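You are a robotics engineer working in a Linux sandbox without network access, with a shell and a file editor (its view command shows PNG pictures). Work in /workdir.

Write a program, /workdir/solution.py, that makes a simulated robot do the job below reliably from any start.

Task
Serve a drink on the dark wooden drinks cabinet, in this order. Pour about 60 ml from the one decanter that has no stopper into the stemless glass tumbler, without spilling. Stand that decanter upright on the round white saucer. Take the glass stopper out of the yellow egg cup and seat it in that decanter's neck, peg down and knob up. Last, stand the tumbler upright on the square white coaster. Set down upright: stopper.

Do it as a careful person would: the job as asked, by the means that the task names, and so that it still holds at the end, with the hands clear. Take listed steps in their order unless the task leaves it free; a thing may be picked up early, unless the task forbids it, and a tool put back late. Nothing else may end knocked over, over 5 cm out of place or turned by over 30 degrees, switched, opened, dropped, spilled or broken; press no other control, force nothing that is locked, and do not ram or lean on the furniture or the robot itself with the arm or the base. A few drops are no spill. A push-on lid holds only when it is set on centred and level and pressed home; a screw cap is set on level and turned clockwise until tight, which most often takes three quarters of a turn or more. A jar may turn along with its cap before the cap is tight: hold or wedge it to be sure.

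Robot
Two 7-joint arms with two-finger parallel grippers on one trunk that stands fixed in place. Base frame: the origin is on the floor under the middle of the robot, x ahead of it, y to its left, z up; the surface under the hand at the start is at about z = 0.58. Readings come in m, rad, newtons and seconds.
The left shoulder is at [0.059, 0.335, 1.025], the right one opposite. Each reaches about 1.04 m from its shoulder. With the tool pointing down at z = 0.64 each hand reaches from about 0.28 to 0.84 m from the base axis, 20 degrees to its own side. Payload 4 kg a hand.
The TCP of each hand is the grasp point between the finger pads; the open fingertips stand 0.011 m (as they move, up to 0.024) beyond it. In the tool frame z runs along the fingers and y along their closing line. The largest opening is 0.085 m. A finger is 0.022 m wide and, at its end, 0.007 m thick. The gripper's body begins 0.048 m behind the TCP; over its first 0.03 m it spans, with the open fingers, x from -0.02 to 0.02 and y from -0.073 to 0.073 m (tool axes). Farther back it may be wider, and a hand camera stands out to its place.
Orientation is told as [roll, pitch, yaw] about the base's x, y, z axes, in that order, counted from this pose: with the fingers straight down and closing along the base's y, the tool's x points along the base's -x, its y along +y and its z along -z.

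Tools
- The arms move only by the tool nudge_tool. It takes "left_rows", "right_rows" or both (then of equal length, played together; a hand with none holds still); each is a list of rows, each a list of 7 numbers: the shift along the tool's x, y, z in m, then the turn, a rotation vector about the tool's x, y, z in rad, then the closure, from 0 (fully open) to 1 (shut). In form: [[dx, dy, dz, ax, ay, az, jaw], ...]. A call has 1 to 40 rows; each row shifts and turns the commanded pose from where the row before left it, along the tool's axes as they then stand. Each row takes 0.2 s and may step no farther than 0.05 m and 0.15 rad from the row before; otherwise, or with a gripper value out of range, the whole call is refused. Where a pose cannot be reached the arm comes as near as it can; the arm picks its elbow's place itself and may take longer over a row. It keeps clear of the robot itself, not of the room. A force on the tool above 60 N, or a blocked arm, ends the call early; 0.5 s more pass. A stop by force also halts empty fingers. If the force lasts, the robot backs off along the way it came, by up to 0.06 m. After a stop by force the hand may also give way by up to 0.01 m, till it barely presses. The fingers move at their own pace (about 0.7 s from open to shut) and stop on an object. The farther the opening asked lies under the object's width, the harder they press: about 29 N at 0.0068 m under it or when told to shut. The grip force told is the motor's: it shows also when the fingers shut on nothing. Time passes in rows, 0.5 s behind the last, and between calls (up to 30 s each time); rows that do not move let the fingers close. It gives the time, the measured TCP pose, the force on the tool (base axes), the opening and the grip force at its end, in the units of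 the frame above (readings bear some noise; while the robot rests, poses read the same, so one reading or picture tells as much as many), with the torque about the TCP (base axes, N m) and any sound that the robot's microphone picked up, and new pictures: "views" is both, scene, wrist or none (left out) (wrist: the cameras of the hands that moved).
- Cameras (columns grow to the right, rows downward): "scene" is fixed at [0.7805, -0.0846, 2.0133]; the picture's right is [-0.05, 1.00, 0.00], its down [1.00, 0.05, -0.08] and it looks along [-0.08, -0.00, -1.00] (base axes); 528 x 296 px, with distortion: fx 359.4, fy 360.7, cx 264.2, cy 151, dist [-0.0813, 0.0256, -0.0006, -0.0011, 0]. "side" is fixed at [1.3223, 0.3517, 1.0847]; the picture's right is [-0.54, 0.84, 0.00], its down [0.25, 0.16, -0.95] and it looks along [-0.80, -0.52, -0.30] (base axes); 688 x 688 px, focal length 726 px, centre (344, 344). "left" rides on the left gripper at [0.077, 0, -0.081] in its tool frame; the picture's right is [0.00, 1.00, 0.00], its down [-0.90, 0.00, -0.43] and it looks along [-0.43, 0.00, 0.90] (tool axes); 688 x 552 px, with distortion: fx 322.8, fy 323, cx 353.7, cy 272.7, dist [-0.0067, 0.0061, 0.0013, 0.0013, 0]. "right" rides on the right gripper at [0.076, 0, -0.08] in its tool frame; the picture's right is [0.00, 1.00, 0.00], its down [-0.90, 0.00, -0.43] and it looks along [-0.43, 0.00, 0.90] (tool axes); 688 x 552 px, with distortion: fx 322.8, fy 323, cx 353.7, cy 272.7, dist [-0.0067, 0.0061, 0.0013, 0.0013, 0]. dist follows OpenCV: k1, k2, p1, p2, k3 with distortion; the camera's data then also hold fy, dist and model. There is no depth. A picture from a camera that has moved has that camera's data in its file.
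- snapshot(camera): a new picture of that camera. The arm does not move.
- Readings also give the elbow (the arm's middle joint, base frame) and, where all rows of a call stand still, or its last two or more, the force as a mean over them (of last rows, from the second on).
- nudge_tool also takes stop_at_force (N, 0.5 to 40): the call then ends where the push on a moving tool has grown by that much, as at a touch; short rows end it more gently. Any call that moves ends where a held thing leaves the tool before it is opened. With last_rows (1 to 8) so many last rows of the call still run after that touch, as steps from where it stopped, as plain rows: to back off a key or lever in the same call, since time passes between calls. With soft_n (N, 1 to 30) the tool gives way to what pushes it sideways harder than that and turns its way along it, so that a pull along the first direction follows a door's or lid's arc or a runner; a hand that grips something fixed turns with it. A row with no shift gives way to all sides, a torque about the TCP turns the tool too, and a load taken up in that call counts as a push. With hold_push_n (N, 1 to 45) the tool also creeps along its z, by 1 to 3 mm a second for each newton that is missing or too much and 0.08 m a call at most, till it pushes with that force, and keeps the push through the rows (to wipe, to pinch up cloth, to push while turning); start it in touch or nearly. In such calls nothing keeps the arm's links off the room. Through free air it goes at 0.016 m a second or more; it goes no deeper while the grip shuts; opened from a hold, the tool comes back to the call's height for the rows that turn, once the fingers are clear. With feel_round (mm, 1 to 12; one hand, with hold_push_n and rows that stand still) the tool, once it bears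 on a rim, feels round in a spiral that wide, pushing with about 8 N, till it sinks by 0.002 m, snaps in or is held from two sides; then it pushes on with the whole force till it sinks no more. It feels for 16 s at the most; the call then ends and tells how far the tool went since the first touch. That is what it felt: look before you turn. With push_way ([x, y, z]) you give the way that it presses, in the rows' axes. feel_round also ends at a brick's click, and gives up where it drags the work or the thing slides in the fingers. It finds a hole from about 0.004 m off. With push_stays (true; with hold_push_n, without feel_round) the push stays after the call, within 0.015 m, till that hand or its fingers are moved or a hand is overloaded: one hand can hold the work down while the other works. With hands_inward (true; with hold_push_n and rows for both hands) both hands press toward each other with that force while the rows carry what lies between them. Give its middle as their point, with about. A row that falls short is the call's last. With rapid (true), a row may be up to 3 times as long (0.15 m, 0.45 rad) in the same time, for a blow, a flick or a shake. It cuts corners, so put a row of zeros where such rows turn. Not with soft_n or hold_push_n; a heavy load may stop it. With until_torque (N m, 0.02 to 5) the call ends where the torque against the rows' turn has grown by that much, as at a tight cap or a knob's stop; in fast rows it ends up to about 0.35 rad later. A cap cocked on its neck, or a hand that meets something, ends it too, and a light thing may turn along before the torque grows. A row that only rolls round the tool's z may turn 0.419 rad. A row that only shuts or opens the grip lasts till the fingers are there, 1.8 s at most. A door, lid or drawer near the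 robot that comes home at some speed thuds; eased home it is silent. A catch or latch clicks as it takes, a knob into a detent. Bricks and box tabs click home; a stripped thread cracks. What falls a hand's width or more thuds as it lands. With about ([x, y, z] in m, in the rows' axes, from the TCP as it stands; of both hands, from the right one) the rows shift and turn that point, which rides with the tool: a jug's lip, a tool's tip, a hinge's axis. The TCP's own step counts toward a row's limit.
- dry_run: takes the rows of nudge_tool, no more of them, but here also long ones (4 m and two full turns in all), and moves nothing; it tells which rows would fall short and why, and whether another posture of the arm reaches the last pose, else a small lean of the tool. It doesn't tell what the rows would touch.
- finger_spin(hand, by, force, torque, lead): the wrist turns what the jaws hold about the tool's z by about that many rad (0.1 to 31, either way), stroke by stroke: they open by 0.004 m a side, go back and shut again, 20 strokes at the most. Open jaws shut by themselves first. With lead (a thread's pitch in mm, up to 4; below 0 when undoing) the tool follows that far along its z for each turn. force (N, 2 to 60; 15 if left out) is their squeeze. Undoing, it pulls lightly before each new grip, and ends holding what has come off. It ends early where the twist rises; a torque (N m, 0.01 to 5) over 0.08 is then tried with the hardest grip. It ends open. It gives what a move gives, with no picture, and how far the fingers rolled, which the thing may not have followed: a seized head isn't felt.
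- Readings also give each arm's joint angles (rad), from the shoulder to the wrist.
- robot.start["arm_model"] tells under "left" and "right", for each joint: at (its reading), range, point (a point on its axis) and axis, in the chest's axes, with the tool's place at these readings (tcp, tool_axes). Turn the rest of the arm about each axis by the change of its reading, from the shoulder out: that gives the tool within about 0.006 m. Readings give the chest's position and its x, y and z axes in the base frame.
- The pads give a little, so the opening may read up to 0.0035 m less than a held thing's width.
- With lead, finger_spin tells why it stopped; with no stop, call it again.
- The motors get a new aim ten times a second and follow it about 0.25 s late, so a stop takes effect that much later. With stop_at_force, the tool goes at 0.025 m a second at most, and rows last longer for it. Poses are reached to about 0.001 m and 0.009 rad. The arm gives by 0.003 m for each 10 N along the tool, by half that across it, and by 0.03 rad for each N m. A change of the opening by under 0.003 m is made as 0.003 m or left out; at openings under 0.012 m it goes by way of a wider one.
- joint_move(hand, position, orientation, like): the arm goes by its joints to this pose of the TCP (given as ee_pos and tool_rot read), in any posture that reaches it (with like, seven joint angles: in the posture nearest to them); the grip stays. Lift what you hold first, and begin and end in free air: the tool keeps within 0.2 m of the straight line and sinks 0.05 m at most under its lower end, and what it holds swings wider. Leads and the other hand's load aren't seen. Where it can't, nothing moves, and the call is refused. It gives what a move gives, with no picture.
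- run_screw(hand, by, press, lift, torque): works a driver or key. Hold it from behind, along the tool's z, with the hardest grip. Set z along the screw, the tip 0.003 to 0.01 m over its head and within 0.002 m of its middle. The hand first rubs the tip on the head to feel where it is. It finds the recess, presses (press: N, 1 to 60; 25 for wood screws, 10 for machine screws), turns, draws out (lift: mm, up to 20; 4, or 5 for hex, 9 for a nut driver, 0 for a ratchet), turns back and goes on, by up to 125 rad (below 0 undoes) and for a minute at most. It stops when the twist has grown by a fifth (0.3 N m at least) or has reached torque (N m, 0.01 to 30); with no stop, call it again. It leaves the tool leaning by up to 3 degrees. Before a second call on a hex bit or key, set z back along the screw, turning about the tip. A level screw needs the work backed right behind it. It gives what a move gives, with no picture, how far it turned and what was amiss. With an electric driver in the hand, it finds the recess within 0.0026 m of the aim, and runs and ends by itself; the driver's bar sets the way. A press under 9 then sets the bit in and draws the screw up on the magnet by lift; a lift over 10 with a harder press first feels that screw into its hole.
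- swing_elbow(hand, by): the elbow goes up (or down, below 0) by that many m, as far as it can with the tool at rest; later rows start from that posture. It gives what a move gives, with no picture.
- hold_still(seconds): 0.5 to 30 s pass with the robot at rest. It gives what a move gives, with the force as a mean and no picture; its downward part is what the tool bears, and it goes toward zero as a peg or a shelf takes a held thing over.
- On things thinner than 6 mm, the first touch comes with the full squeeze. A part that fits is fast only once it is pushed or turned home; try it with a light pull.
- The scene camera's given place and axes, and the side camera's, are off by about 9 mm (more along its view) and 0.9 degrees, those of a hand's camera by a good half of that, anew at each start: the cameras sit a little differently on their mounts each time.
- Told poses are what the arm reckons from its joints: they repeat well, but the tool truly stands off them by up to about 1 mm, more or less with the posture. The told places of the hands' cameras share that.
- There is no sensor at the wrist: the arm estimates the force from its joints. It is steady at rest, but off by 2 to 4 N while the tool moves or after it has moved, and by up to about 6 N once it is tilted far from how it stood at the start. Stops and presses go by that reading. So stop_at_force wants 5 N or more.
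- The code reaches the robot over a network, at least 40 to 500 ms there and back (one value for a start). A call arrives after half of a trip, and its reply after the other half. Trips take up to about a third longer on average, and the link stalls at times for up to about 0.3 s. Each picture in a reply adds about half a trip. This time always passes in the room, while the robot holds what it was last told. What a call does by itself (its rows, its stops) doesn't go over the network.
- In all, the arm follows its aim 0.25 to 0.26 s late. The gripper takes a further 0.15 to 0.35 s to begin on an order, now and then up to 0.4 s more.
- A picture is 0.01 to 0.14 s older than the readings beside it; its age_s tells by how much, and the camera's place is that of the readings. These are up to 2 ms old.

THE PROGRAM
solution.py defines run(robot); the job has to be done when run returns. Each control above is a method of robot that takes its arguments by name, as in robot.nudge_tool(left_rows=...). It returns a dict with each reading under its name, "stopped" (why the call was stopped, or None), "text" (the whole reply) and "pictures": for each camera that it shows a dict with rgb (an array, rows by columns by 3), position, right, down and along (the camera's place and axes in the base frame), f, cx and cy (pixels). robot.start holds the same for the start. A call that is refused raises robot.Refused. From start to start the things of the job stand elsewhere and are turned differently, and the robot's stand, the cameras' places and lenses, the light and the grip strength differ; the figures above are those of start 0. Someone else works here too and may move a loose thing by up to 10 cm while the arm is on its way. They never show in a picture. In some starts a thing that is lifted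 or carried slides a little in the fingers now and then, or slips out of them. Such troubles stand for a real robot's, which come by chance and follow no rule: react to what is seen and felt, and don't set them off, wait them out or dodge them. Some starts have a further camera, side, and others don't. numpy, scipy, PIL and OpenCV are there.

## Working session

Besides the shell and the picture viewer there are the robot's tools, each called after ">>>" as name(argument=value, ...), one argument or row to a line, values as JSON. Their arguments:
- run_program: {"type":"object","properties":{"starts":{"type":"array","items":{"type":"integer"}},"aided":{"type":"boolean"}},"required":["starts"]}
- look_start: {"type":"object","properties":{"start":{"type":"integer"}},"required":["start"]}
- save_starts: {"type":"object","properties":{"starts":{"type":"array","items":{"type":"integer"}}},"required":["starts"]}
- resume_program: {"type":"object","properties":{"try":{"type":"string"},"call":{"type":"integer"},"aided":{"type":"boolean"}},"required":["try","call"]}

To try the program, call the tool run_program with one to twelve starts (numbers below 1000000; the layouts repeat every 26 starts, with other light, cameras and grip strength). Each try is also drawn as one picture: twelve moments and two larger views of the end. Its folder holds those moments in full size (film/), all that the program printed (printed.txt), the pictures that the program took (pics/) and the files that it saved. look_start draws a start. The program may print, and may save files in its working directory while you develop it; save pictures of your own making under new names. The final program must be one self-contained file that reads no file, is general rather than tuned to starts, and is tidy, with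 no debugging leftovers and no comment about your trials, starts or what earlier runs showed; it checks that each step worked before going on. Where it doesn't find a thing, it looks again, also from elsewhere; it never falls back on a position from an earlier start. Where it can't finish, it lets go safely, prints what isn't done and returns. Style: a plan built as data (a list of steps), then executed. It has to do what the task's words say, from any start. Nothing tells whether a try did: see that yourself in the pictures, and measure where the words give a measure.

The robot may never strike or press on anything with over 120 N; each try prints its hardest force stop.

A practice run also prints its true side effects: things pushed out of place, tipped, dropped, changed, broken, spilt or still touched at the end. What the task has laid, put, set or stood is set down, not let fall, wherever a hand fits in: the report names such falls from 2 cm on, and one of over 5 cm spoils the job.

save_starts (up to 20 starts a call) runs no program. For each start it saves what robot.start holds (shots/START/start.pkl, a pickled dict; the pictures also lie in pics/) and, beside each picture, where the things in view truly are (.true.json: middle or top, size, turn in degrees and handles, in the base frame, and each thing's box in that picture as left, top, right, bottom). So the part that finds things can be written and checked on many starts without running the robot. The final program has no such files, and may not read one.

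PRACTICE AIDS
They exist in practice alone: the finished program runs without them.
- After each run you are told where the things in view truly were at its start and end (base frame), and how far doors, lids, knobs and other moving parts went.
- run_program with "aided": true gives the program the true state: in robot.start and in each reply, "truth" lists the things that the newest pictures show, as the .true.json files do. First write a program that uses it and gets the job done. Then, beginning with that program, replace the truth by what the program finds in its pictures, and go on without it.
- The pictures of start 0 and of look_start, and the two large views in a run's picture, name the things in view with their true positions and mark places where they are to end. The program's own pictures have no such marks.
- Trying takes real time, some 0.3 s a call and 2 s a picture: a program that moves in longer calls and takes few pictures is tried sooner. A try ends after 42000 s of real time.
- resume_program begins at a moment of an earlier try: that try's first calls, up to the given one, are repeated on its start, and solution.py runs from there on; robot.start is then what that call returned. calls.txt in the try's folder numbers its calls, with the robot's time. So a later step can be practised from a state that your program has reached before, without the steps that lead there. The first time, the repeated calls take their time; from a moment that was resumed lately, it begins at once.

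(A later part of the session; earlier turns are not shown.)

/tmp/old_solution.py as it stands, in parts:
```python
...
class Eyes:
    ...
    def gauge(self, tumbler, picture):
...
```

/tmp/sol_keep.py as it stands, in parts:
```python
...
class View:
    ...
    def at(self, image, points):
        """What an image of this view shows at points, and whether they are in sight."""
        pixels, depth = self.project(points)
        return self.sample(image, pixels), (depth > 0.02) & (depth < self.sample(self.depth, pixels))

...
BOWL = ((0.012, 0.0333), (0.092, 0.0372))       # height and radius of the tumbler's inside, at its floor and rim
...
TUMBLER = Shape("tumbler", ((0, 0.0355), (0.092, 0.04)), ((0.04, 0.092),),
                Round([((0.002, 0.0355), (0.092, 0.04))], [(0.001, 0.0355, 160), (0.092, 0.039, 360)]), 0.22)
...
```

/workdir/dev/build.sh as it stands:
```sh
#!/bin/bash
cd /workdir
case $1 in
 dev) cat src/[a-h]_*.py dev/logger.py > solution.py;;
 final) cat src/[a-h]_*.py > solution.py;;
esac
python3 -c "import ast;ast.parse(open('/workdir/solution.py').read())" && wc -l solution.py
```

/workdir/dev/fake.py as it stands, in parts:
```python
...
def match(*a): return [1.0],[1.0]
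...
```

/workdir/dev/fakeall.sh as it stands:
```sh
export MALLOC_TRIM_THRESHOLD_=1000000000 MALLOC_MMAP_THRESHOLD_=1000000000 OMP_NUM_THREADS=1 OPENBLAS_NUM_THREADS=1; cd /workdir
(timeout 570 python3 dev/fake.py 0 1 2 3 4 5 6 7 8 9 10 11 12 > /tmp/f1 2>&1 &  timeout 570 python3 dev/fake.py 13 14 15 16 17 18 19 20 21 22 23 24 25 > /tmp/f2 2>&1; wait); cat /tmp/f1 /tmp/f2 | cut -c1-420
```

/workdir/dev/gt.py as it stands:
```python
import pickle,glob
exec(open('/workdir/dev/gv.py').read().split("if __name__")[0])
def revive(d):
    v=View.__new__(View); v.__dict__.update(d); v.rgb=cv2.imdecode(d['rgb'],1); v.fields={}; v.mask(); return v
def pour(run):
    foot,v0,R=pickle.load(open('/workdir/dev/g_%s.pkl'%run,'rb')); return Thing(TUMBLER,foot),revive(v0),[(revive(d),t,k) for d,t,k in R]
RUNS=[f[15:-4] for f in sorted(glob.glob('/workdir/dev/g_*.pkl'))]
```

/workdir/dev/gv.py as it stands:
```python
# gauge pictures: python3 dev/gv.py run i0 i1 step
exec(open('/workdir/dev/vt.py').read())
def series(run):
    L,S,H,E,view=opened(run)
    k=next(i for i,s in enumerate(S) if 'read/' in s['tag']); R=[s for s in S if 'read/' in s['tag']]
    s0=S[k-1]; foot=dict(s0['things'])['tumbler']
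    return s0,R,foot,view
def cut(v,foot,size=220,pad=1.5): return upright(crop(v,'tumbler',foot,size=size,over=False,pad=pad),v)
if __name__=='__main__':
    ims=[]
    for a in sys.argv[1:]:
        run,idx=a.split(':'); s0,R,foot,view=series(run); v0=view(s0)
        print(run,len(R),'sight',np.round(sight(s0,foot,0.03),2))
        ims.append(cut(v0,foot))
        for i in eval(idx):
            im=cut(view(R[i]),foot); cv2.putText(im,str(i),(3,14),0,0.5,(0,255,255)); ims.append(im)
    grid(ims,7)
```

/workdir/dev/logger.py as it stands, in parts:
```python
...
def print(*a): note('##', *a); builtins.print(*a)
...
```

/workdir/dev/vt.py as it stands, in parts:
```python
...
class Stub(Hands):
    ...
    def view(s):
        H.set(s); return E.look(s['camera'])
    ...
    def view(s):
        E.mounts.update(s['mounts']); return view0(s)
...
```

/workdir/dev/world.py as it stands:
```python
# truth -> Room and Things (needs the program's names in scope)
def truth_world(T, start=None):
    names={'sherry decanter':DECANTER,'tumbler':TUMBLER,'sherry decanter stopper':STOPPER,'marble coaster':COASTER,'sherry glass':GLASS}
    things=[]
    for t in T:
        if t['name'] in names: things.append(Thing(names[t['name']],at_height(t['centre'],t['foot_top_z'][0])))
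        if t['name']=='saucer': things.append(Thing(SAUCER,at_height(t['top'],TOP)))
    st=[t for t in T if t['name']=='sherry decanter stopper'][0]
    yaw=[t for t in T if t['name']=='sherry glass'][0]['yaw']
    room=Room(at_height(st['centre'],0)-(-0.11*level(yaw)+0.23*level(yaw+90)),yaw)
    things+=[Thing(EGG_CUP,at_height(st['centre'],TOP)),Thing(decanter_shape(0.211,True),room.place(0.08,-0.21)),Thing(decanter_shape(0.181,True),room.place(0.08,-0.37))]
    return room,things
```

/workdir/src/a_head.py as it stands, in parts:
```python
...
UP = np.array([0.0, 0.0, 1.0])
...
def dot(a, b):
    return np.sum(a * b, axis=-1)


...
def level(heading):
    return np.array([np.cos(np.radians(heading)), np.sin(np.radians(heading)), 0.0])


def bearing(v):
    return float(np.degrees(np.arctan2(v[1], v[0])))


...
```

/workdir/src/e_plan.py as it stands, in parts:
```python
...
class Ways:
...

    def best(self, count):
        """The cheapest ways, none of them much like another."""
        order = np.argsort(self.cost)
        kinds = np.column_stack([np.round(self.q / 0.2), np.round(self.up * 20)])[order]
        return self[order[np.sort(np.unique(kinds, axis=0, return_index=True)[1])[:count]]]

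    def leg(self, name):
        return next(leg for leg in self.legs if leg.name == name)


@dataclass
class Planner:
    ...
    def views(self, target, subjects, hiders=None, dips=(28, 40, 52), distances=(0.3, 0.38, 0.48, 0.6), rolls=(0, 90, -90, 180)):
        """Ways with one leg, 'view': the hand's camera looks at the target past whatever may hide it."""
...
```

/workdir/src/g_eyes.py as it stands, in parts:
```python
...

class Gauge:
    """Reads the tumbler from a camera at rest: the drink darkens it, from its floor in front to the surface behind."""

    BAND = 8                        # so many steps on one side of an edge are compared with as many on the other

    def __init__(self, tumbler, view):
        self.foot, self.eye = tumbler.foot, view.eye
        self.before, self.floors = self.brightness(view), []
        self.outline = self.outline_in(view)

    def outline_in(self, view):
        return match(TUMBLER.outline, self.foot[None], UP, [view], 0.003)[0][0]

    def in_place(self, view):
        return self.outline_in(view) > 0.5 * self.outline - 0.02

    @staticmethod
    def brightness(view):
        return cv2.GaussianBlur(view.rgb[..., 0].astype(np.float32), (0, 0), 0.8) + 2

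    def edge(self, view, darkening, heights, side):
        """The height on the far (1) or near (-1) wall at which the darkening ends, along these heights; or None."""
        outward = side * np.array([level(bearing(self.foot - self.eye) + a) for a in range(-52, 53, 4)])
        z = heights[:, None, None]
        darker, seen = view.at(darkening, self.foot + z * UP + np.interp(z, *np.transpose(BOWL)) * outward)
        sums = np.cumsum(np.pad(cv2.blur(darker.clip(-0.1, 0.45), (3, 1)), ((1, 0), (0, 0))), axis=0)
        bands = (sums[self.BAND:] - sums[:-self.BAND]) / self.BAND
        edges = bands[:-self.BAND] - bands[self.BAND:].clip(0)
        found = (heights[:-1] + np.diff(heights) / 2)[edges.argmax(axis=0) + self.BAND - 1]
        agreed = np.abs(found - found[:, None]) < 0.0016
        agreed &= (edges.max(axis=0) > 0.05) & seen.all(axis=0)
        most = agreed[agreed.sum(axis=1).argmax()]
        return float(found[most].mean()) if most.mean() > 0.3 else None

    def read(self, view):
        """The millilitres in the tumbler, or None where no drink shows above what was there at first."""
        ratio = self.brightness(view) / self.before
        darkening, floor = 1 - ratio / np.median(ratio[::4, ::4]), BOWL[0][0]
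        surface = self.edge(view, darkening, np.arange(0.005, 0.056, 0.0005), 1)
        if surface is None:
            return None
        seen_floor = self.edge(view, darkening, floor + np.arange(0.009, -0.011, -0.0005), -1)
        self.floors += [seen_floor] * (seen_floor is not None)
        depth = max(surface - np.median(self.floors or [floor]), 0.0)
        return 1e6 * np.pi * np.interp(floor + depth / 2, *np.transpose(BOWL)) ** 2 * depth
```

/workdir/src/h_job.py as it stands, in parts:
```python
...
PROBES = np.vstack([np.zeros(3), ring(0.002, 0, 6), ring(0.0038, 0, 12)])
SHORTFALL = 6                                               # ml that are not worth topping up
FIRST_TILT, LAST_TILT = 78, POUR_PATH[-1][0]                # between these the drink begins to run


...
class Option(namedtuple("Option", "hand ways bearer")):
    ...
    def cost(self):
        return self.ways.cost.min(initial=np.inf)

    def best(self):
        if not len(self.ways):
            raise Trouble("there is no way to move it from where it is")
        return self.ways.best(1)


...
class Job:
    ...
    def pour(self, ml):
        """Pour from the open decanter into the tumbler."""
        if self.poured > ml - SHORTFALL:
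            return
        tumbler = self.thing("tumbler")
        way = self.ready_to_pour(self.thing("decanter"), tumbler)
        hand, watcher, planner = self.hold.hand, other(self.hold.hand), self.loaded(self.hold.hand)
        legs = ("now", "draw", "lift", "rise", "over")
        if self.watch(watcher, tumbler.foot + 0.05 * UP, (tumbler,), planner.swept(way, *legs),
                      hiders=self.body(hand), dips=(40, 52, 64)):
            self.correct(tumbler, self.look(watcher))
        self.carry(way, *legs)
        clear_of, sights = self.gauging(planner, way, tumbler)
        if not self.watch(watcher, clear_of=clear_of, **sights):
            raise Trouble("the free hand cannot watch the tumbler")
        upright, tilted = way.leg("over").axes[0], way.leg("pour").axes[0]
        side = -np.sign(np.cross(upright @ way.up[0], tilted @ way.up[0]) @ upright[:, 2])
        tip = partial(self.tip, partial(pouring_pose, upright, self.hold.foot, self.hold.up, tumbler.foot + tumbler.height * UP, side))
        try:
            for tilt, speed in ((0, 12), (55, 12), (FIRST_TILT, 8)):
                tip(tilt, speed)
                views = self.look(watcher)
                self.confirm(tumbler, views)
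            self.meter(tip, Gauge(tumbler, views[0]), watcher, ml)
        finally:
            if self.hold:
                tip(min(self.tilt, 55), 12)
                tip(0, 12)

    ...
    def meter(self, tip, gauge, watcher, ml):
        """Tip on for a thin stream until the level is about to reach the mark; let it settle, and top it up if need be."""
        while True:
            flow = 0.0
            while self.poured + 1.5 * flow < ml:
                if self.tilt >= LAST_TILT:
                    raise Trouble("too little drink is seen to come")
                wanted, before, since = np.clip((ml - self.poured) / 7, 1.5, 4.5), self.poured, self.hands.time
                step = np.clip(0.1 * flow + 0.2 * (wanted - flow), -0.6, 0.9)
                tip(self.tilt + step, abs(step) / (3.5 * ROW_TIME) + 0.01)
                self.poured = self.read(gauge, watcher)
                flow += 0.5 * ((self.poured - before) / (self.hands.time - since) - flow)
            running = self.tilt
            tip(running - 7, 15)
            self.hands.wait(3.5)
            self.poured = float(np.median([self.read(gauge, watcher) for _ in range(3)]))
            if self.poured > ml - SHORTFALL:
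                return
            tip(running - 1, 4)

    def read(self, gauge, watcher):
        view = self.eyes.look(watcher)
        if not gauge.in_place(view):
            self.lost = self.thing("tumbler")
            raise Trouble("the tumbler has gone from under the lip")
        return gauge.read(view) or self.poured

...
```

```bash
cd /workdir && python3 - <<'EOF'
p='src/g_eyes.py'; s=open(p).read()
s=s[:s.index("class Gauge:")]+'''class Gauge:
    """Reads the tumbler from a camera at rest, by how it has changed since it was empty.

    The drink darkens a band of the near wall. Its surface, above that band, darkens or glints.
    """

    HEIGHTS = np.arange(0.0, 0.09, 0.0005)
    DEPTHS = np.arange(0.0, 0.05, 0.0003)

    def __init__(self, tumbler, view):
        self.foot, self.floors = tumbler.foot, []
        self.before, self.outline = self.brightness(view), self.outline_in(view)
        angles = bearing(view.eye - self.foot) + np.degrees(np.arcsin(np.linspace(-0.9, 0.9, 31)))
        z = self.HEIGHTS[:, None, None]
        outward = np.interp(z, *np.transpose(BOWL)) * [level(angle) for angle in angles]
        self.wall = self.foot + z * UP + outward
        self.seen = view.at(view.depth, self.wall)[1]
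        ray = self.wall - view.eye
        self.enters = np.broadcast_to(z[..., 0], self.seen.shape)      # heights at which the lines of sight cross the walls
        self.leaves = self.enters - 2 * ray[..., 2] * dot(outward, ray) / dot(ray, ray * [1, 1, 0])

    def outline_in(self, view):
        return match(TUMBLER.outline, self.foot[None], UP, [view], 0.003)[0][0]

    def in_place(self, view):
        return self.outline_in(view) > 0.5 * self.outline - 0.02

    @staticmethod
    def brightness(view):
        return cv2.GaussianBlur(view.rgb[..., 0].astype(np.float32), (0, 0), 0.8) + 2

    def floor(self, darker, seen):
        """The height at which the darkening begins, by this and all earlier readings."""
        rows = (darker * seen).sum(axis=1) / (seen.sum(axis=1) + 3)
        steps = np.convolve(rows, np.repeat([1, -1], 6) / 6, "same") * (np.abs(self.HEIGHTS - BOWL[0][0]) < 0.007)
        if steps.max() > 0.08:
            self.floors.append(self.HEIGHTS[steps.argmax()] - 0.0003)
        return np.median(self.floors or [BOWL[0][0]])

    def read(self, view):
        """The millilitres in the tumbler."""
        ratio = self.brightness(view) / self.before
        darker, seen = view.at(1 - ratio / np.median(ratio[::4, ::4]), self.wall)
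        darker, seen = darker.clip(-0.45, 0.45), seen & self.seen
        floor = self.floor(darker, seen)
        seen &= self.enters > floor
        levels = floor + self.DEPTHS[:, None]
        band = self.enters[seen] < levels
        surface = ~band & (self.leaves[seen] < levels)
        explained = 0.0
        for part, change, least in ((band, darker[seen], 0.25), (surface, np.abs(darker[seen]), 0.05)):
            total, count = part @ change, part.sum(axis=1)
            mean = np.maximum(total / (count + 20), least)
            explained = explained + mean * (2 * total - mean * count)
        depth = self.DEPTHS[np.argmax(explained)]
        return 1e6 * np.pi * np.interp(floor + depth / 2, *np.transpose(BOWL)) ** 2 * depth
'''
open(p,'w').write(s)
EOF
cat > dev/gcheck.py <<'EOF'
exec(open('/workdir/dev/gt.py').read())
for run in sys.argv[1:] or RUNS:
    t,v0,R=pour(run); g=Gauge(t,v0); r=[g.read(v) for v,_,_ in R]
    print(run,' '.join('%d'%round(x) for x in r),'| floor %.1f'%(1000*np.median(g.floors)), 'seen %.2f'%g.seen[(g.enters>0.01)&(g.leaves<0.03)].mean())
EOF
python3 dev/gcheck.py;  grep  "^[0-9]* read" runs/014_start26/notes.txt | awk '{printf "%s:%s ", $6,$10}' | cut -c150-
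```

```text
011_start26 0 0 0 0 0 0 0 0 0 0 0 0 0 0 0 0 0 0 0 0 1 20 22 83 39 35 46 58 56 | floor 9.2 seen 1.00
011_start27 0 0 0 0 0 0 0 0 0 0 0 0 0 0 0 0 0 0 0 0 0 1 6 29 27 35 51 46 46 52 52 53 57 50 51 51 56 49 49 49 48 47 46 54 55 47 48 48 48 54 55 48 54 57 54 | floor 13.2 seen 1.00
011_start30 0 0 0 0 0 0 0 0 0 0 0 0 0 0 0 0 0 0 0 0 0 5 9 29 42 47 49 50 52 57 56 60 59 | floor 10.2 seen 1.00
014_start26 0 0 0 0 0 0 0 0 0 0 0 0 0 0 0 0 0 0 0 0 0 1 1 27 45 25 22 20 32 39 43 50 48 48 45 52 54 48 45 42 42 42 42 42 42 42 42 42 42 42 42 42 42 42 42 50 52 47 47 47 47 47 47 47 47 47 47 47 47 47 47 53 47 47 47 53 47 47 47 47 47 47 47 47 54 49 49 49 49 49 49 55 49 49 49 49 49 55 50 50 50 | floor 11.2 seen 1.00
014_start29 0 0 0 0 0 0 0 0 0 0 0 0 0 0 0 0 0 1 19 28 39 50 52 56 52 52 52 | floor 9.7 seen 1.00
014_start30 0 0 0 0 0 0 0 0 0 0 0 0 0 0 0 0 0 0 0 1 1 15 25 24 36 51 44 44 44 49 52 52 54 55 53 53 53 | floor 9.7 seen 1.00
014_start33 0 0 0 0 0 0 0 0 0 0 0 0 0 0 0 0 0 0 0 0 0 0 0 0 19 24 34 34 46 50 60 57 56 57 | floor 11.7 seen 1.00
014_start35 0 0 0 0 0 0 0 0 0 0 0 0 0 0 1 5 33 61 80 47 51 71 76 85 97 97 117 127 127 127 127 133 131 131 131 | floor 11.7 seen 1.00
014_start48 0 0 0 0 0 0 0 0 0 0 0 0 0 0 0 0 0 0 0 0 0 0 0 1 0 15 31 44 67 71 72 72 72 | floor 10.7 seen 1.00
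87 96.0:88 96.9:89 97.8:90 98.7:90 99.5:92 99.9:91 92.9:85 92.9:85 92.9:85 99.8:92 100.3:92 100.5:92 100.4:92 93.4:85 93.4:85 93.4:85 99.7:91 99.8:91 92.8:85 92.8:85 92.8:85 99.2:87 99.6:87 100.0:88 100.4:87 100.8:88 101.2:88 101.6:89 102.0:89 102.4:90 102.8:90 103.2:90 103.6:91 104.0:91 104.5:92 104.9:92 105.3:92 105.3:89 98.3:82 98.3:82 98.3:82 104.6:89 104.9:89 105.2:89 105.5:89 105.8:90 106.1:90 106.4:90 106.7:90 107.0:91 107.3:91 107.6:91 107.9:92 100.9:85 100.9:85 100.9:85 107.2:91 100.2:85 100.2:85 100.2:85 106.5:90 106.8:90 107.1:91 107.3:91 107.7:91 108.0:92 101.0:84 101.0:84 101.0:84 107.3:91 107.6:91 107.9:92 108.2:92 101.2:85 101.2:85 101.2:85 107.5:91 107.8:92 108.1:92 101.1:85 101.1:85 101.1:85 
```

```bash
cd /workdir && python3 - <<'EOF'
p='src/g_eyes.py'; s=open(p).read()
s=s.replace('''    """Reads the tumbler from a camera at rest, by how it has changed since it was empty.
''','''    """Reads the tumbler from a camera at rest, by how it has changed since it held so many millilitres.
''')
s=s.replace('''    def __init__(self, tumbler, view):
        self.foot, self.floors = tumbler.foot, []
''','''    def __init__(self, tumbler, view, ml):
        self.foot, self.ml, self.floors = tumbler.foot, ml, []
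''')
s=s.replace('''        self.seen = view.at(view.depth, self.wall)[1]
        ray = self.wall - view.eye
        self.enters = np.broadcast_to(z[..., 0], self.seen.shape)      # heights at which the lines of sight cross the walls
        self.leaves = self.enters - 2 * ray[..., 2] * dot(outward, ray) / dot(ray, ray * [1, 1, 0])
''','''        ray = self.wall - view.eye
        self.enters = self.wall[..., 2] - self.foot[2]          # heights at which the lines of sight cross the walls
        self.leaves = self.enters - 2 * ray[..., 2] * dot(outward, ray) / dot(ray, ray * [1, 1, 0])
        self.seen = view.at(view.depth, self.wall)[1]
        if ml > 5:
            self.seen &= self.volume(self.leaves - BOWL[0][0]) > ml

    @staticmethod
    def volume(depth):
        return 1e6 * np.pi * np.interp(BOWL[0][0] + depth / 2, *np.transpose(BOWL)) ** 2 * depth
''')
s=s.replace('''        depth = self.DEPTHS[np.argmax(explained)]
        return 1e6 * np.pi * np.interp(floor + depth / 2, *np.transpose(BOWL)) ** 2 * depth
''','''        return max(self.ml, float(self.volume(self.DEPTHS[np.argmax(explained)])))
''')
open(p,'w').write(s)
p='src/h_job.py'; s=open(p).read()
s=s.replace("Gauge(tumbler, views[0])","Gauge(tumbler, views[0], self.poured)")
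s=s.replace("return gauge.read(view) or self.poured","return gauge.read(view)")
s=s.replace("while self.poured + 1.5 * flow < ml:","while self.poured + 1.5 * flow < ml + SWELL:")
s=s.replace('''SHORTFALL = 6                                               # ml that are not worth topping up
''','''SHORTFALL = 6                                               # ml that are not worth topping up
SWELL = 4                                                   # ml by which the level seems higher under the stream
''')
open(p,'w').write(s)
p='src/e_plan.py'; s=open(p).read()
old=s[s.index("    def best(self, count):"):s.index("    def leg(self, name):")]
new='''    def best(self, count):
        """The cheapest ways of each kind of grasp in turn, none of them much like another."""
        kinds, ranked = {}, []
        for i in np.argsort(self.cost):
            postures, posture = kinds.setdefault(tuple(np.round(self.up[i] * 20)), set()), tuple(np.round(self.q[i] / 0.2))
            if posture not in postures:
                postures.add(posture)
                ranked.append((len(postures), self.cost[i], i))
        return self[np.array([i for _, _, i in sorted(ranked)[:count]], int)]

'''
s=s.replace(old,new); open(p,'w').write(s)
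EOF
sed -i 's/Gauge(t,v0)/Gauge(t,v0,0)/' dev/gcheck.py
cat > /tmp/t.py <<'EOF'
exec(open('/workdir/dev/gt.py').read())
for run,k,ml in (('014_start26',26,22),('014_start30',27,44),('014_start35',29,127)):
    t,v0,R=pour(run); g=Gauge(t,R[k][0],ml); print(run,[round(g.read(v)) for v,_,_ in R[k+1:k+16]])
EOF
python3 /tmp/t.py; grep -hE "TRUEMOVE|STOPPED|REFUSED|NOWATCH|lower|take|END decanter" runs/014_start{30,29,33,35}/notes.txt | cut -c1-150
```

```text
014_start26 [22, 29, 36, 38, 44, 41, 39, 41, 46, 46, 41, 41, 41, 41, 41]
014_start30 [44, 48, 50, 96, 98, 50, 93, 93, 93]
014_start35 [127, 138, 138, 138, 138]
46 take left decanter dip 7 draw 0 cost 2.0 w 0.0329 f 32.0 decanter 0.00 tilt 0.0 true 0 err (1.1 0.1 -0.5) w 0.0329
150 lower 4.5
166 watch NOWATCH
177 take left stopper dip 30 draw 0 cost 0.7 w 0.0395 f 31.3 stopper 0.00 tilt 0.1 true 0 err (0.1 0.4 -0.5) w 0.0395
177 watch NOWATCH
181 watch NOWATCH
191 lower -0.3
TRUEMOVE 192 grip/let_go/put/move/stand sherry decanter stopper [0.784 0.369 0.816] [0.783 0.368 0.798] tilt 3 tcp [0.02 0.57]
211 take left tumbler dip 25 draw 0 cost 0.3 w 0.0773 f 31.5 tumbler 0.00 tilt 0.4 true 0 err (0.9 -1.2 -0.0) w 0.0773
226 lower -0.4
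END decanter {'centre': [0.781, 0.373, 0.688], 'tilt': 3}
48 take left decanter dip 7 draw 90 cost 7.9 w 0.0328 f 31.2 decanter 0.00 tilt 0.1 true 0 err (2.4 -1.6 -0.5) w 0.0328
134 lower 0.4
155 take right decanter dip 7 draw 0 cost 0.5 w 0.0331 f 30.8 decanter 0.00 tilt 0.1 true 0 err (0.6 -0.3 -0.5) w 0.0331
170 lower 2.8
198 take left stopper dip 30 draw 0 cost 0.6 w 0.0396 f 30.7 stopper 0.00 tilt 0.1 true 0 err (-0.0 -0.2 -0.5) w 0.0396
216 lower 13.8
220 lower 5.8
240 take left tumbler dip 25 draw 0 cost 0.3 w 0.0785 f 30.2 tumbler 0.00 tilt 0.0 true 0 err (0.1 -1.6 -0.0) w 0.0785
256 lower -0.0
END decanter {'centre': [0.701, -0.27, 0.688], 'tilt': 3}
46 take right tumbler dip 25 draw 0 cost 20.8 w 0.078 f 24.4 tumbler 0.00 tilt 0.3 true 0 err (-0.4 0.2 -0.0) w 0.078
60 lower 0.5
69 watch NOWATCH
82 take left decanter dip 7 draw 60 cost 16.3 w 0.0331 f 25.1 decanter 0.00 tilt 0.1 true 0 err (0.1 0.3 -0.5) w 0.0331
184 lower 2.5
REFUSED 192 joint_move left [ 0.94  1.54  0.87  1.77 -1.21  0.1  -0.1 ] it found no way there; nothing moved
208 take right decanter dip 7 draw 0 cost 0.7 w 0.0328 f 25.0 decanter 0.00 tilt 0.1 true 0 err (-0.4 0.6 -0.5) w 0.0328
224 lower 5.7
251 take left stopper dip 30 draw 0 cost 1.0 w 0.0398 f 24.8 stopper 0.00 tilt 0.1 true 0 err (-1.2 -0.4 -0.5) w 0.0398
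267 lower -1.0
289 take left tumbler dip 40 draw 0 cost 1.0 w 0.0772 f 23.8 tumbler 0.00 tilt 0.2 true 0 err (-0.7 -1.0 0.0) w 0.0772
304 lower -0.6
END decanter {'centre': [0.768, -0.294, 0.689], 'tilt': 1}
49 take right decanter dip 7 draw 90 cost 7.9 w 0.0336 f 40.1 decanter 0.00 tilt 0.1 true 0 err (0.3 1.0 -0.5) w 0.0336
REFUSED 60 joint_move left [ 0.07  1.76  0.    1.27  1.27 -1.67 -0.11] it found no way there; nothing moved
153 lower 0.4
180 take right stopper dip 30 draw 0 cost 0.6 w 0.0396 f 40.0 stopper 0.00 tilt 0.1 true 0 err (0.4 0.0 -0.5) w 0.0396
198 lower 4.2
219 take right tumbler dip 25 draw 0 cost 0.3 w 0.0776 f 39.9 tumbler 0.00 tilt 0.4 true 0 err (0.6 -0.5 -0.0) w 0.0776
221 watch NOWATCH
225 watch NOWATCH
235 lower 2.9
END decanter {'centre': [0.792, -0.245, 0.689], 'tilt': 1}
```

```bash
cd /workdir && bash dev/fakeall.sh
```

```text
0 134 13 views 9 R:dec 4.2 >sau R:sto 0.8 >dec L:tum 0.3 >coa
1 131 19 views 9 R:dec 4.9 >sau L:sto 0.5 >dec L:tum 1.4 >coa
2 122 15 views 9 NOWATCH L:dec 3.2 >sau L:sto 0.7 NOWATCH NOWATCH >dec L:tum 0.3 NOWATCH NOWATCH >coa
3 154 57 views 9 L:dec 7.9 >cab R:dec 0.4 >sau L:sto 0.6 >dec L:tum 0.3 >coa
4 127 13 views 9 NOWATCH L:dec 1.9 >sau NOWATCH L:sto 0.8 NOWATCH NOWATCH >dec L:tum 0.3 >coa
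5 134 17 views 9 L:dec 4.8 >sau L:sto 0.5 >dec L:tum 0.3 >coa
6 124 30 views 9 R:dec 8.3 >sau R:sto 0.6 >dec R:tum 0.3 >coa
7 208 72 views 9 R:tum 13.9 >cab L:dec 9.5 >cab R:dec 0.7 >sau L:sto 0.6 >dec L:tum 1.0 >cab L:tum 1.0 >coa
8 131 52 views 9 R:dec 9.4 >sau R:sto 0.5 >dec L:tum 3.6 >coa
9 121 14 views 9 NOWATCH R:dec 7.1 >sau R:sto 0.5 >dec R:tum 0.3 NOWATCH NOWATCH >coa
10 123 15 views 9 R:dec 4.9 >sau R:sto 0.5 >dec L:tum 0.3 >coa
11 133 43 views 9 R:dec 7.7 >sau L:sto 0.5 >dec L:tum 1.6 >coa
12 124 14 views 9 L:dec 1.7 >sau L:sto 0.6 >dec R:tum 1.6 >coa
13 129 15 views 9 R:dec 3.4 >sau R:sto 0.5 >dec L:tum 0.3 >coa
14 149 40 views 9 L:tum 7.1 >cab L:dec 1.1 >sau L:sto 0.5 >dec R:tum 0.3 >coa
15 127 16 views 9 R:dec 7.1 >sau R:sto 0.5 >dec L:tum 0.2 >coa
16 131 19 views 9 R:dec 4.6 >sau R:sto 0.5 >dec L:tum 0.4 >coa
17 131 14 views 9 R:dec 3.4 >sau R:sto 0.7 >dec L:tum 0.2 >coa
18 133 14 views 9 NOWATCH L:dec 4.2 >sau L:sto 0.8 >dec R:tum 0.5 >coa
19 151 43 views 9 R:tum 11.4 >cab L:dec 5.5 >sau R:sto 0.6 >dec L:tum 0.5 >coa
20 131 15 views 9 R:dec 3.5 >sau L:sto 0.6 >dec L:tum 1.0 >coa
21 124 14 views 9 L:dec 4.4 >sau L:sto 0.5 >dec L:tum 0.7 >coa
22 153 51 views 9 L:dec 10.7 >cab R:dec 0.9 >sau L:sto 0.5 >dec L:tum 0.6 >coa
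23 126 41 views 9 R:dec 8.9 >sau L:sto 0.9 >dec R:tum 1.9 NOWATCH NOWATCH >coa
24 134 12 views 9 R:dec 6.0 >sau L:sto 0.6 >dec L:tum 0.3 >coa
25 124 15 views 9 NOWATCH L:dec 2.3 >sau R:sto 0.8 >dec R:tum 0.3 >coa
```

```bash
cd /workdir && python3 - <<'EOF'
p='src/e_plan.py'; s=open(p).read()
old=s[s.index("    def best(self, count):"):s.index("    def leg(self, name):")]
new='''    def best(self, count):
        """The cheapest ways of each kind of grasp in turn, none of them much like another."""
        order = np.argsort(self.cost)
        kinds = np.column_stack([np.round(self.up * 20), np.round(self.q / 0.2)])[order]
        firsts = np.sort(np.unique(kinds, axis=0, return_index=True)[1])
        grasps = kinds[firsts, :3] @ (1, 50, 2500)
        alike = grasps[:, None] == np.unique(grasps)
        return self[order[firsts[np.argsort(np.cumsum(alike, axis=0)[alike], kind="stable")[:count]]]]

'''
s=s.replace(old,new); open(p,'w').write(s)
EOF
export MALLOC_TRIM_THRESHOLD_=1000000000 MALLOC_MMAP_THRESHOLD_=1000000000 OMP_NUM_THREADS=1 OPENBLAS_NUM_THREADS=1; python3 dev/fake.py 0 1 3 7; dev/build.sh dev
```

```text
0 134 13 views 9 R:dec 4.2 >sau R:sto 0.8 >dec L:tum 0.3 >coa
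1 131 14 views 9 R:dec 4.9 >sau L:sto 0.5 >dec L:tum 1.4 >coa
3 154 51 views 9 L:dec 7.9 >cab R:dec 0.4 >sau L:sto 0.6 >dec L:tum 0.3 >coa
7 208 56 views 9 R:tum 13.9 >cab L:dec 9.5 >cab R:dec 0.7 >sau L:sto 0.6 >dec L:tum 1.0 >cab L:tum 1.0 >coa
1887 solution.py
```

>>> run_program(
  starts=[57,58,60,62,63,64,65,66,67,68,69,70],
  aided=true,
)

```text
start 57: the simulator could not run this start; take another

start 58: the simulator could not run this start; take another

start 60: the program did not end by itself; ended at 84 s after 32 calls; force stops 0; side effects: none; picture: runs/018_start60/film.png
truly, at the start (base frame, m): sherry decanter middle [0.908, 0.012, 0.681], turned 54.0 degrees; tumbler middle [0.588, -0.225, 0.626], turned 94.0 degrees; saucer top [0.815, -0.261, 0.585], turned 97.0 degrees; sherry decanter stopper middle [0.785, -0.007, 0.651], turned -45.0 degrees; marble coaster middle [0.473, -0.42, 0.584], turned -131.0 degrees; brandy decanter stopper middle [0.608, -0.452, 0.801], turned -45.0 degrees; port decanter stopper middle [0.495, -0.565, 0.771], turned -45.0 degrees; sherry glass middle [0.449, -0.3, 0.635], turned -45.0 degrees
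truly, at the end (base frame, m): sherry decanter middle [0.908, 0.012, 0.681], turned 54.0 degrees; tumbler middle [0.588, -0.225, 0.626], turned 94.0 degrees; saucer top [0.815, -0.261, 0.585], turned 97.0 degrees; sherry decanter stopper middle [0.785, -0.007, 0.651], turned -45.0 degrees; marble coaster middle [0.473, -0.42, 0.584], turned -131.0 degrees; sherry glass middle [0.449, -0.3, 0.635], turned -45.0 degrees; brandy decanter stopper middle [0.608, -0.452, 0.801], turned -45.0 degrees; sherry glass middle [0.35, -0.498, 0.635], turned -45.0 degrees; port decanter stopper middle [0.495, -0.565, 0.771], turned -45.0 degrees; brandy decanter middle [0.608, -0.452, 0.686], turned -45.0 degrees; port decanter middle [0.495, -0.565, 0.671], turned -45.0 degrees

start 62: the program ran to its end; ended at 494 s after 250 calls; force stops 0; side effects: none; picture: runs/018_start62/film.png
truly, at the start (base frame, m): sherry decanter middle [0.916, -0.022, 0.681], turned -133.0 degrees; tumbler middle [0.668, -0.297, 0.626], turned 127.0 degrees; saucer top [0.837, -0.257, 0.585], turned 64.0 degrees; sherry decanter stopper middle [0.785, -0.007, 0.651], turned -45.0 degrees; marble coaster middle [0.541, -0.194, 0.584], turned 60.0 degrees; brandy decanter stopper middle [0.608, -0.453, 0.801], turned -45.0 degrees; port decanter stopper middle [0.495, -0.566, 0.771], turned -45.0 degrees; brandy decanter middle [0.608, -0.453, 0.686], turned -45.0 degrees; sherry glass middle [0.447, -0.303, 0.635], turned -45.0 degrees; port decanter middle [0.495, -0.566, 0.671], turned -45.0 degrees; sherry glass middle [0.348, -0.501, 0.635], turned -45.0 degrees
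truly, at the end (base frame, m): sherry decanter middle [0.837, -0.255, 0.689], turned -179.0 degrees; tumbler middle [0.541, -0.194, 0.634], turned 125.0 degrees; saucer top [0.837, -0.257, 0.585], turned 64.0 degrees; sherry decanter stopper middle [0.838, -0.254, 0.799], turned -64.0 degrees; marble coaster middle [0.541, -0.194, 0.584], turned 60.0 degrees; brandy decanter stopper middle [0.608, -0.453, 0.801], turned -45.0 degrees; port decanter stopper middle [0.495, -0.566, 0.771], turned -45.0 degrees; brandy decanter middle [0.608, -0.453, 0.686], turned -45.0 degrees; sherry glass middle [0.447, -0.303, 0.635], turned -45.0 degrees
truly, parts that move: left glass slider slides from 0 (shut) to 360 (open) mm: 0 at the start, 0 to 0 on the way, 0 at the end
done, with about 64 ml in the tumbler

start 63: the program ran to its end; ended at 476 s after 237 calls; force stops 0; side effects: none; picture: runs/018_start63/film.png
truly, at the start (base frame, m): sherry decanter middle [0.932, 0.054, 0.681], turned -122.0 degrees; tumbler middle [0.842, -0.184, 0.626], turned -113.0 degrees; saucer top [0.693, -0.273, 0.585], turned 80.0 degrees; sherry decanter stopper middle [0.75, 0.029, 0.651], turned -45.0 degrees; marble coaster middle [0.513, -0.173, 0.584], turned 158.0 degrees; brandy decanter stopper middle [0.573, -0.417, 0.801], turned -45.0 degrees; port decanter stopper middle [0.46, -0.53, 0.771], turned -45.0 degrees; sherry glass middle [0.422, -0.223, 0.635], turned -45.0 degrees; brandy decanter middle [0.573, -0.417, 0.686], turned -45.0 degrees; sherry glass middle [0.323, -0.421, 0.635], turned -45.0 degrees
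truly, at the end (base frame, m): sherry decanter middle [0.695, -0.274, 0.688], turned 150.0 degrees; tumbler middle [0.511, -0.173, 0.634], turned 178.0 degrees; saucer top [0.693, -0.272, 0.585], turned 80.0 degrees; sherry decanter stopper middle [0.699, -0.277, 0.798], turned -68.0 degrees; marble coaster middle [0.513, -0.173, 0.584], turned 158.0 degrees; brandy decanter stopper middle [0.573, -0.417, 0.801], turned -45.0 degrees; port decanter stopper middle [0.46, -0.53, 0.771], turned -45.0 degrees; brandy decanter middle [0.573, -0.417, 0.686], turned -45.0 degrees; sherry glass middle [0.422, -0.223, 0.635], turned -45.0 degrees; port decanter middle [0.46, -0.53, 0.671], turned -45.0 degrees
truly, parts that move: left glass slider slides from 0 (shut) to 360 (open) mm: 0 at the start, 0 to 0 on the way, 0 at the end; right glass slider slides from 0 (shut) to 360 (open) mm: 0 at the start, 0 to 0 on the way, 0 at the end
done, with about 56 ml in the tumbler

start 64: the program ran to its end; ended at 664 s after 283 calls; force stops 0; side effects: none; picture: runs/018_start64/film.png
truly, at the start (base frame, m): sherry decanter middle [0.689, 0.695, 0.681], turned -74.0 degrees; tumbler middle [0.459, 0.462, 0.626], turned -147.0 degrees; saucer top [0.69, 0.342, 0.585], turned -170.0 degrees; sherry decanter stopper middle [0.51, 0.6, 0.651], turned 0.0 degrees; marble coaster middle [0.572, 0.074, 0.584], turned -173.0 degrees; sherry glass middle [0.48, 0.127, 0.635], turned 0.0 degrees; port decanter stopper middle [0.7, 0.0, 0.771], turned 0.0 degrees; brandy decanter stopper middle [0.7, 0.16, 0.801], turned 0.0 degrees; sherry glass middle [0.48, 0.697, 0.635], turned 0.0 degrees; sherry glass middle [0.55, -0.083, 0.635], turned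 0.0 degrees; egg cup middle [0.51, 0.6, 0.611], turned 0.0 degrees
truly, at the end (base frame, m): sherry decanter middle [0.695, 0.345, 0.688], turned -102.0 degrees; tumbler middle [0.573, 0.072, 0.634], turned -153.0 degrees; saucer top [0.696, 0.346, 0.585], turned -169.0 degrees; sherry decanter stopper middle [0.693, 0.343, 0.798], turned -30.0 degrees; marble coaster middle [0.572, 0.074, 0.584], turned -173.0 degrees; brandy decanter stopper middle [0.7, 0.16, 0.801], turned 0.0 degrees; port decanter stopper middle [0.7, 0.0, 0.771], turned 0.0 degrees
truly, parts that move: left glass slider slides from 0 (shut) to 360 (open) mm: 0 at the start, 0 to 0 on the way, 0 at the end; right glass slider slides from 0 (shut) to 360 (open) mm: 0 at the start, 0 to 0 on the way, 0 at the end
done, with about 63 ml in the tumbler

start 65: the program ran to its end; ended at 535 s after 295 calls; force stops 0; side effects: none; picture: runs/018_start65/film.png
truly, at the start (base frame, m): sherry decanter middle [0.905, -0.069, 0.681], turned 23.0 degrees; tumbler middle [0.618, -0.042, 0.626], turned -81.0 degrees; saucer top [0.764, -0.222, 0.585], turned 3.0 degrees; sherry decanter stopper middle [0.714, -0.007, 0.651], turned -45.0 degrees; marble coaster middle [0.516, -0.147, 0.584], turned 117.0 degrees; brandy decanter stopper middle [0.538, -0.452, 0.801], turned -45.0 degrees; sherry glass middle [0.43, -0.249, 0.635], turned -45.0 degrees; port decanter stopper middle [0.424, -0.566, 0.771], turned -45.0 degrees; brandy decanter middle [0.538, -0.452, 0.686], turned -45.0 degrees; egg cup middle [0.714, -0.007, 0.611], turned -45.0 degrees
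truly, at the end (base frame, m): sherry decanter middle [0.767, -0.227, 0.688], turned -4.0 degrees; tumbler middle [0.517, -0.147, 0.634], turned -91.0 degrees; saucer top [0.763, -0.226, 0.585], turned 4.0 degrees; sherry decanter stopper middle [0.774, -0.231, 0.798], turned -72.0 degrees; marble coaster middle [0.516, -0.147, 0.584], turned 117.0 degrees; brandy decanter stopper middle [0.538, -0.452, 0.801], turned -45.0 degrees; port decanter stopper middle [0.424, -0.566, 0.771], turned -45.0 degrees; brandy decanter middle [0.538, -0.452, 0.686], turned -45.0 degrees; sherry glass middle [0.43, -0.249, 0.635], turned -45.0 degrees
truly, parts that move: left glass slider slides from 0 (shut) to 360 (open) mm: 0 at the start, 0 to 0 on the way, 0 at the end
done, with about 58 ml in the tumbler

start 66: the program ran to its end; ended at 662 s after 301 calls; force stops 0; side effects: none; picture: runs/018_start66/film.png
truly, at the start (base frame, m): sherry decanter middle [0.74, 0.657, 0.681], turned -139.0 degrees; tumbler middle [0.591, 0.647, 0.626], turned 106.0 degrees; saucer top [0.626, 0.317, 0.585], turned -168.0 degrees; sherry decanter stopper middle [0.56, 0.55, 0.651], turned 0.0 degrees; marble coaster middle [0.518, 0.095, 0.584], turned -171.0 degrees; sherry glass middle [0.53, 0.763, 0.635], turned 0.0 degrees; egg cup middle [0.56, 0.55, 0.611], turned 0.0 degrees
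truly, at the end (base frame, m): sherry decanter middle [0.624, 0.316, 0.689], turned 165.0 degrees; tumbler middle [0.519, 0.095, 0.634], turned 53.0 degrees; saucer top [0.626, 0.317, 0.585], turned -168.0 degrees; sherry decanter stopper middle [0.622, 0.316, 0.799], turned -24.0 degrees; marble coaster middle [0.518, 0.095, 0.584], turned -171.0 degrees; egg cup middle [0.56, 0.55, 0.611], turned 0.0 degrees; sherry glass middle [0.53, 0.763, 0.635], turned 0.0 degrees
truly, parts that move: left glass slider slides from 0 (shut) to 360 (open) mm: 0 at the start, 0 to 0 on the way, 0 at the end; right glass slider slides from 0 (shut) to 360 (open) mm: 0 at the start, 0 to 0 on the way, 0 at the end
stand the tumbler on the coaster: there is no way to move it from where it is
stand the tumbler on the coaster: there is no way to move it from where it is
done, with about 59 ml in the tumbler

start 67: the simulator could not run this start; take another

start 68: the program ran to its end; ended at 658 s after 271 calls; force stops 0; side effects: none; picture: runs/018_start68/film.png
truly, at the start (base frame, m): sherry decanter middle [0.917, -0.043, 0.681], turned -115.0 degrees; tumbler middle [0.777, -0.21, 0.626], turned 73.0 degrees; saucer top [0.665, -0.367, 0.585], turned -36.0 degrees; sherry decanter stopper middle [0.75, -0.042, 0.651], turned -45.0 degrees; marble coaster middle [0.483, -0.262, 0.584], turned 65.0 degrees; brandy decanter stopper middle [0.573, -0.488, 0.801], turned -45.0 degrees; port decanter stopper middle [0.46, -0.601, 0.771], turned -45.0 degrees; sherry glass middle [0.406, -0.343, 0.635], turned -45.0 degrees; brandy decanter middle [0.573, -0.488, 0.686], turned -45.0 degrees; port decanter middle [0.46, -0.601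, 0.671], turned -45.0 degrees; sherry glass middle [0.307, -0.542, 0.635], turned -45.0 degrees
truly, at the end (base frame, m): sherry decanter middle [0.656, -0.372, 0.689], turned 178.0 degrees; tumbler middle [0.486, -0.261, 0.634], turned 43.0 degrees; saucer top [0.656, -0.371, 0.585], turned -36.0 degrees; sherry decanter stopper middle [0.659, -0.373, 0.799], turned -61.0 degrees; marble coaster middle [0.483, -0.262, 0.584], turned 65.0 degrees
truly, parts that move: left glass slider slides from 0 (shut) to 360 (open) mm: 0 at the start, 0 to 0 on the way, 0 at the end; right glass slider slides from 0 (shut) to 360 (open) mm: 0 at the start, 0 to 0 on the way, 0 at the end
done, with about 60 ml in the tumbler

start 69: the program ran to its end; ended at 646 s after 249 calls; force stops 0; side effects: none; picture: runs/018_start69/film.png
truly, at the start (base frame, m): sherry decanter middle [0.921, -0.068, 0.681], turned 37.0 degrees; tumbler middle [0.678, -0.057, 0.626], turned 127.0 degrees; saucer top [0.754, -0.274, 0.585], turned -179.0 degrees; sherry decanter stopper middle [0.785, -0.007, 0.651], turned -45.0 degrees; marble coaster middle [0.555, -0.21, 0.584], turned -158.0 degrees; brandy decanter stopper middle [0.608, -0.452, 0.801], turned -45.0 degrees; sherry glass middle [0.431, -0.319, 0.635], turned -45.0 degrees; port decanter stopper middle [0.495, -0.565, 0.771], turned -45.0 degrees; brandy decanter middle [0.608, -0.452, 0.686], turned -45.0 degrees
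truly, at the end (base frame, m): sherry decanter middle [0.754, -0.276, 0.689], turned -10.0 degrees; tumbler middle [0.555, -0.21, 0.634], turned 110.0 degrees; saucer top [0.754, -0.274, 0.585], turned -179.0 degrees; sherry decanter stopper middle [0.752, -0.277, 0.799], turned -66.0 degrees; marble coaster middle [0.555, -0.21, 0.584], turned -158.0 degrees; brandy decanter stopper middle [0.608, -0.452, 0.801], turned -45.0 degrees
truly, parts that move: left glass slider slides from 0 (shut) to 360 (open) mm: 0 at the start, 0 to 0 on the way, 0 at the end
done, with about 61 ml in the tumbler

start 70: the program did not end by itself; ended at 63 s after 30 calls; force stops 0; side effects: none; picture: runs/018_start70/film.png
truly, at the start (base frame, m): sherry decanter middle [0.71, 0.76, 0.681], turned -177.0 degrees; tumbler middle [0.469, 0.477, 0.626], turned -143.0 degrees; saucer top [0.676, 0.352, 0.585], turned -137.0 degrees; sherry decanter stopper middle [0.46, 0.6, 0.651], turned 0.0 degrees; marble coaster middle [0.4, 0.193, 0.584], turned 1.0 degrees; port decanter stopper middle [0.65, 0.0, 0.771], turned 0.0 degrees; brandy decanter stopper middle [0.65, 0.16, 0.801], turned 0.0 degrees; sherry glass middle [0.554, -0.02, 0.635], turned 0.0 degrees
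truly, at the end (base frame, m): sherry decanter middle [0.71, 0.76, 0.681], turned -177.0 degrees; tumbler middle [0.469, 0.477, 0.626], turned -143.0 degrees; saucer top [0.676, 0.352, 0.585], turned -137.0 degrees; sherry decanter stopper middle [0.46, 0.6, 0.651], turned 0.0 degrees; marble coaster middle [0.4, 0.193, 0.584], turned 1.0 degrees; sherry glass middle [0.484, 0.19, 0.635], turned 0.0 degrees; sherry glass middle [0.554, -0.02, 0.635], turned 0.0 degrees; port decanter stopper middle [0.65, 0.0, 0.771], turned 0.0 degrees; brandy decanter stopper middle [0.65, 0.16, 0.801], turned 0.0 degrees; port decanter middle [0.65, 0.0, 0.671], turned 0.0 degrees; brandy decanter middle [0.65, 0.16, 0.686], turned 0.0 degrees
```

```bash
cd /workdir; ls runs | grep 018; for s in 60 70; do ls -la runs/018_start$s; cat runs/018_start$s/printed.txt; tail -3 runs/018_start$s/calls.txt; done; free -m; nproc; cat /sys/fs/cgroup/memory.max /sys/fs/cgroup/memory.peak /sys/fs/cgroup/memory.events 2>/dev/null; df -h /workdir /tmp | cat; du -sh runs; grep -h "^calls" runs/018*/notes.txt
```

```text
018_start57
018_start58
018_start60
018_start62
018_start63
018_start64
018_start65
018_start66
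018_start67
018_start68
018_start69
018_start70
total 1520
drwxr-xr-x  4 agent agent    4096 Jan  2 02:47 .
drwxr-xr-x 39 agent agent    4096 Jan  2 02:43 ..
-rw-r--r--  1 agent agent     643 Jan  1  1970 calls.txt
drwxr-xr-x  2 agent agent    4096 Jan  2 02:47 film
-rw-r--r--  1 agent agent 1433059 Jan  1  1970 film.png
drwxr-xr-x  2 agent agent    4096 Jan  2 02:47 pics
-rw-r--r--  1 agent agent       0 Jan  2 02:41 printed.txt
-rw-r--r--  1 agent agent  100953 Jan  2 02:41 solution.py
30 82.6 s joint_move
31 83.8 s hold_still
32 84.2 s snapshot
total 1500
drwxr-xr-x  4 agent agent    4096 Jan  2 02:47 .
drwxr-xr-x 39 agent agent    4096 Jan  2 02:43 ..
-rw-r--r--  1 agent agent     600 Jan  1  1970 calls.txt
drwxr-xr-x  2 agent agent    4096 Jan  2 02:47 film
-rw-r--r--  1 agent agent 1410508 Jan  1  1970 film.png
drwxr-xr-x  2 agent agent    4096 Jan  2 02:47 pics
-rw-r--r--  1 agent agent       0 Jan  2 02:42 printed.txt
-rw-r--r--  1 agent agent  100953 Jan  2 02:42 solution.py
28 61.5 s joint_move
29 62.6 s hold_still
30 62.7 s snapshot
               total        used        free      shared  buff/cache   available
Mem:            3984         342        3520          13         346        3642
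Swap:              0           0           0
2
Filesystem      Size  Used Avail Use% Mounted on
/dev/vda        252G  4.0G   78G   5% /
/dev/vda        252G  4.0G   78G   5% /
2.1G	runs
calls 250 pictures 89 t 493.0 cpu 66
calls 237 pictures 79 t 475.7 cpu 96
calls 284 pictures 94 t 661.6 cpu 75
calls 296 pictures 103 t 534.4 cpu 86
calls 302 pictures 99 t 659.9 cpu 100
calls 272 pictures 87 t 655.6 cpu 76
calls 249 pictures 85 t 643.0 cpu 65
```

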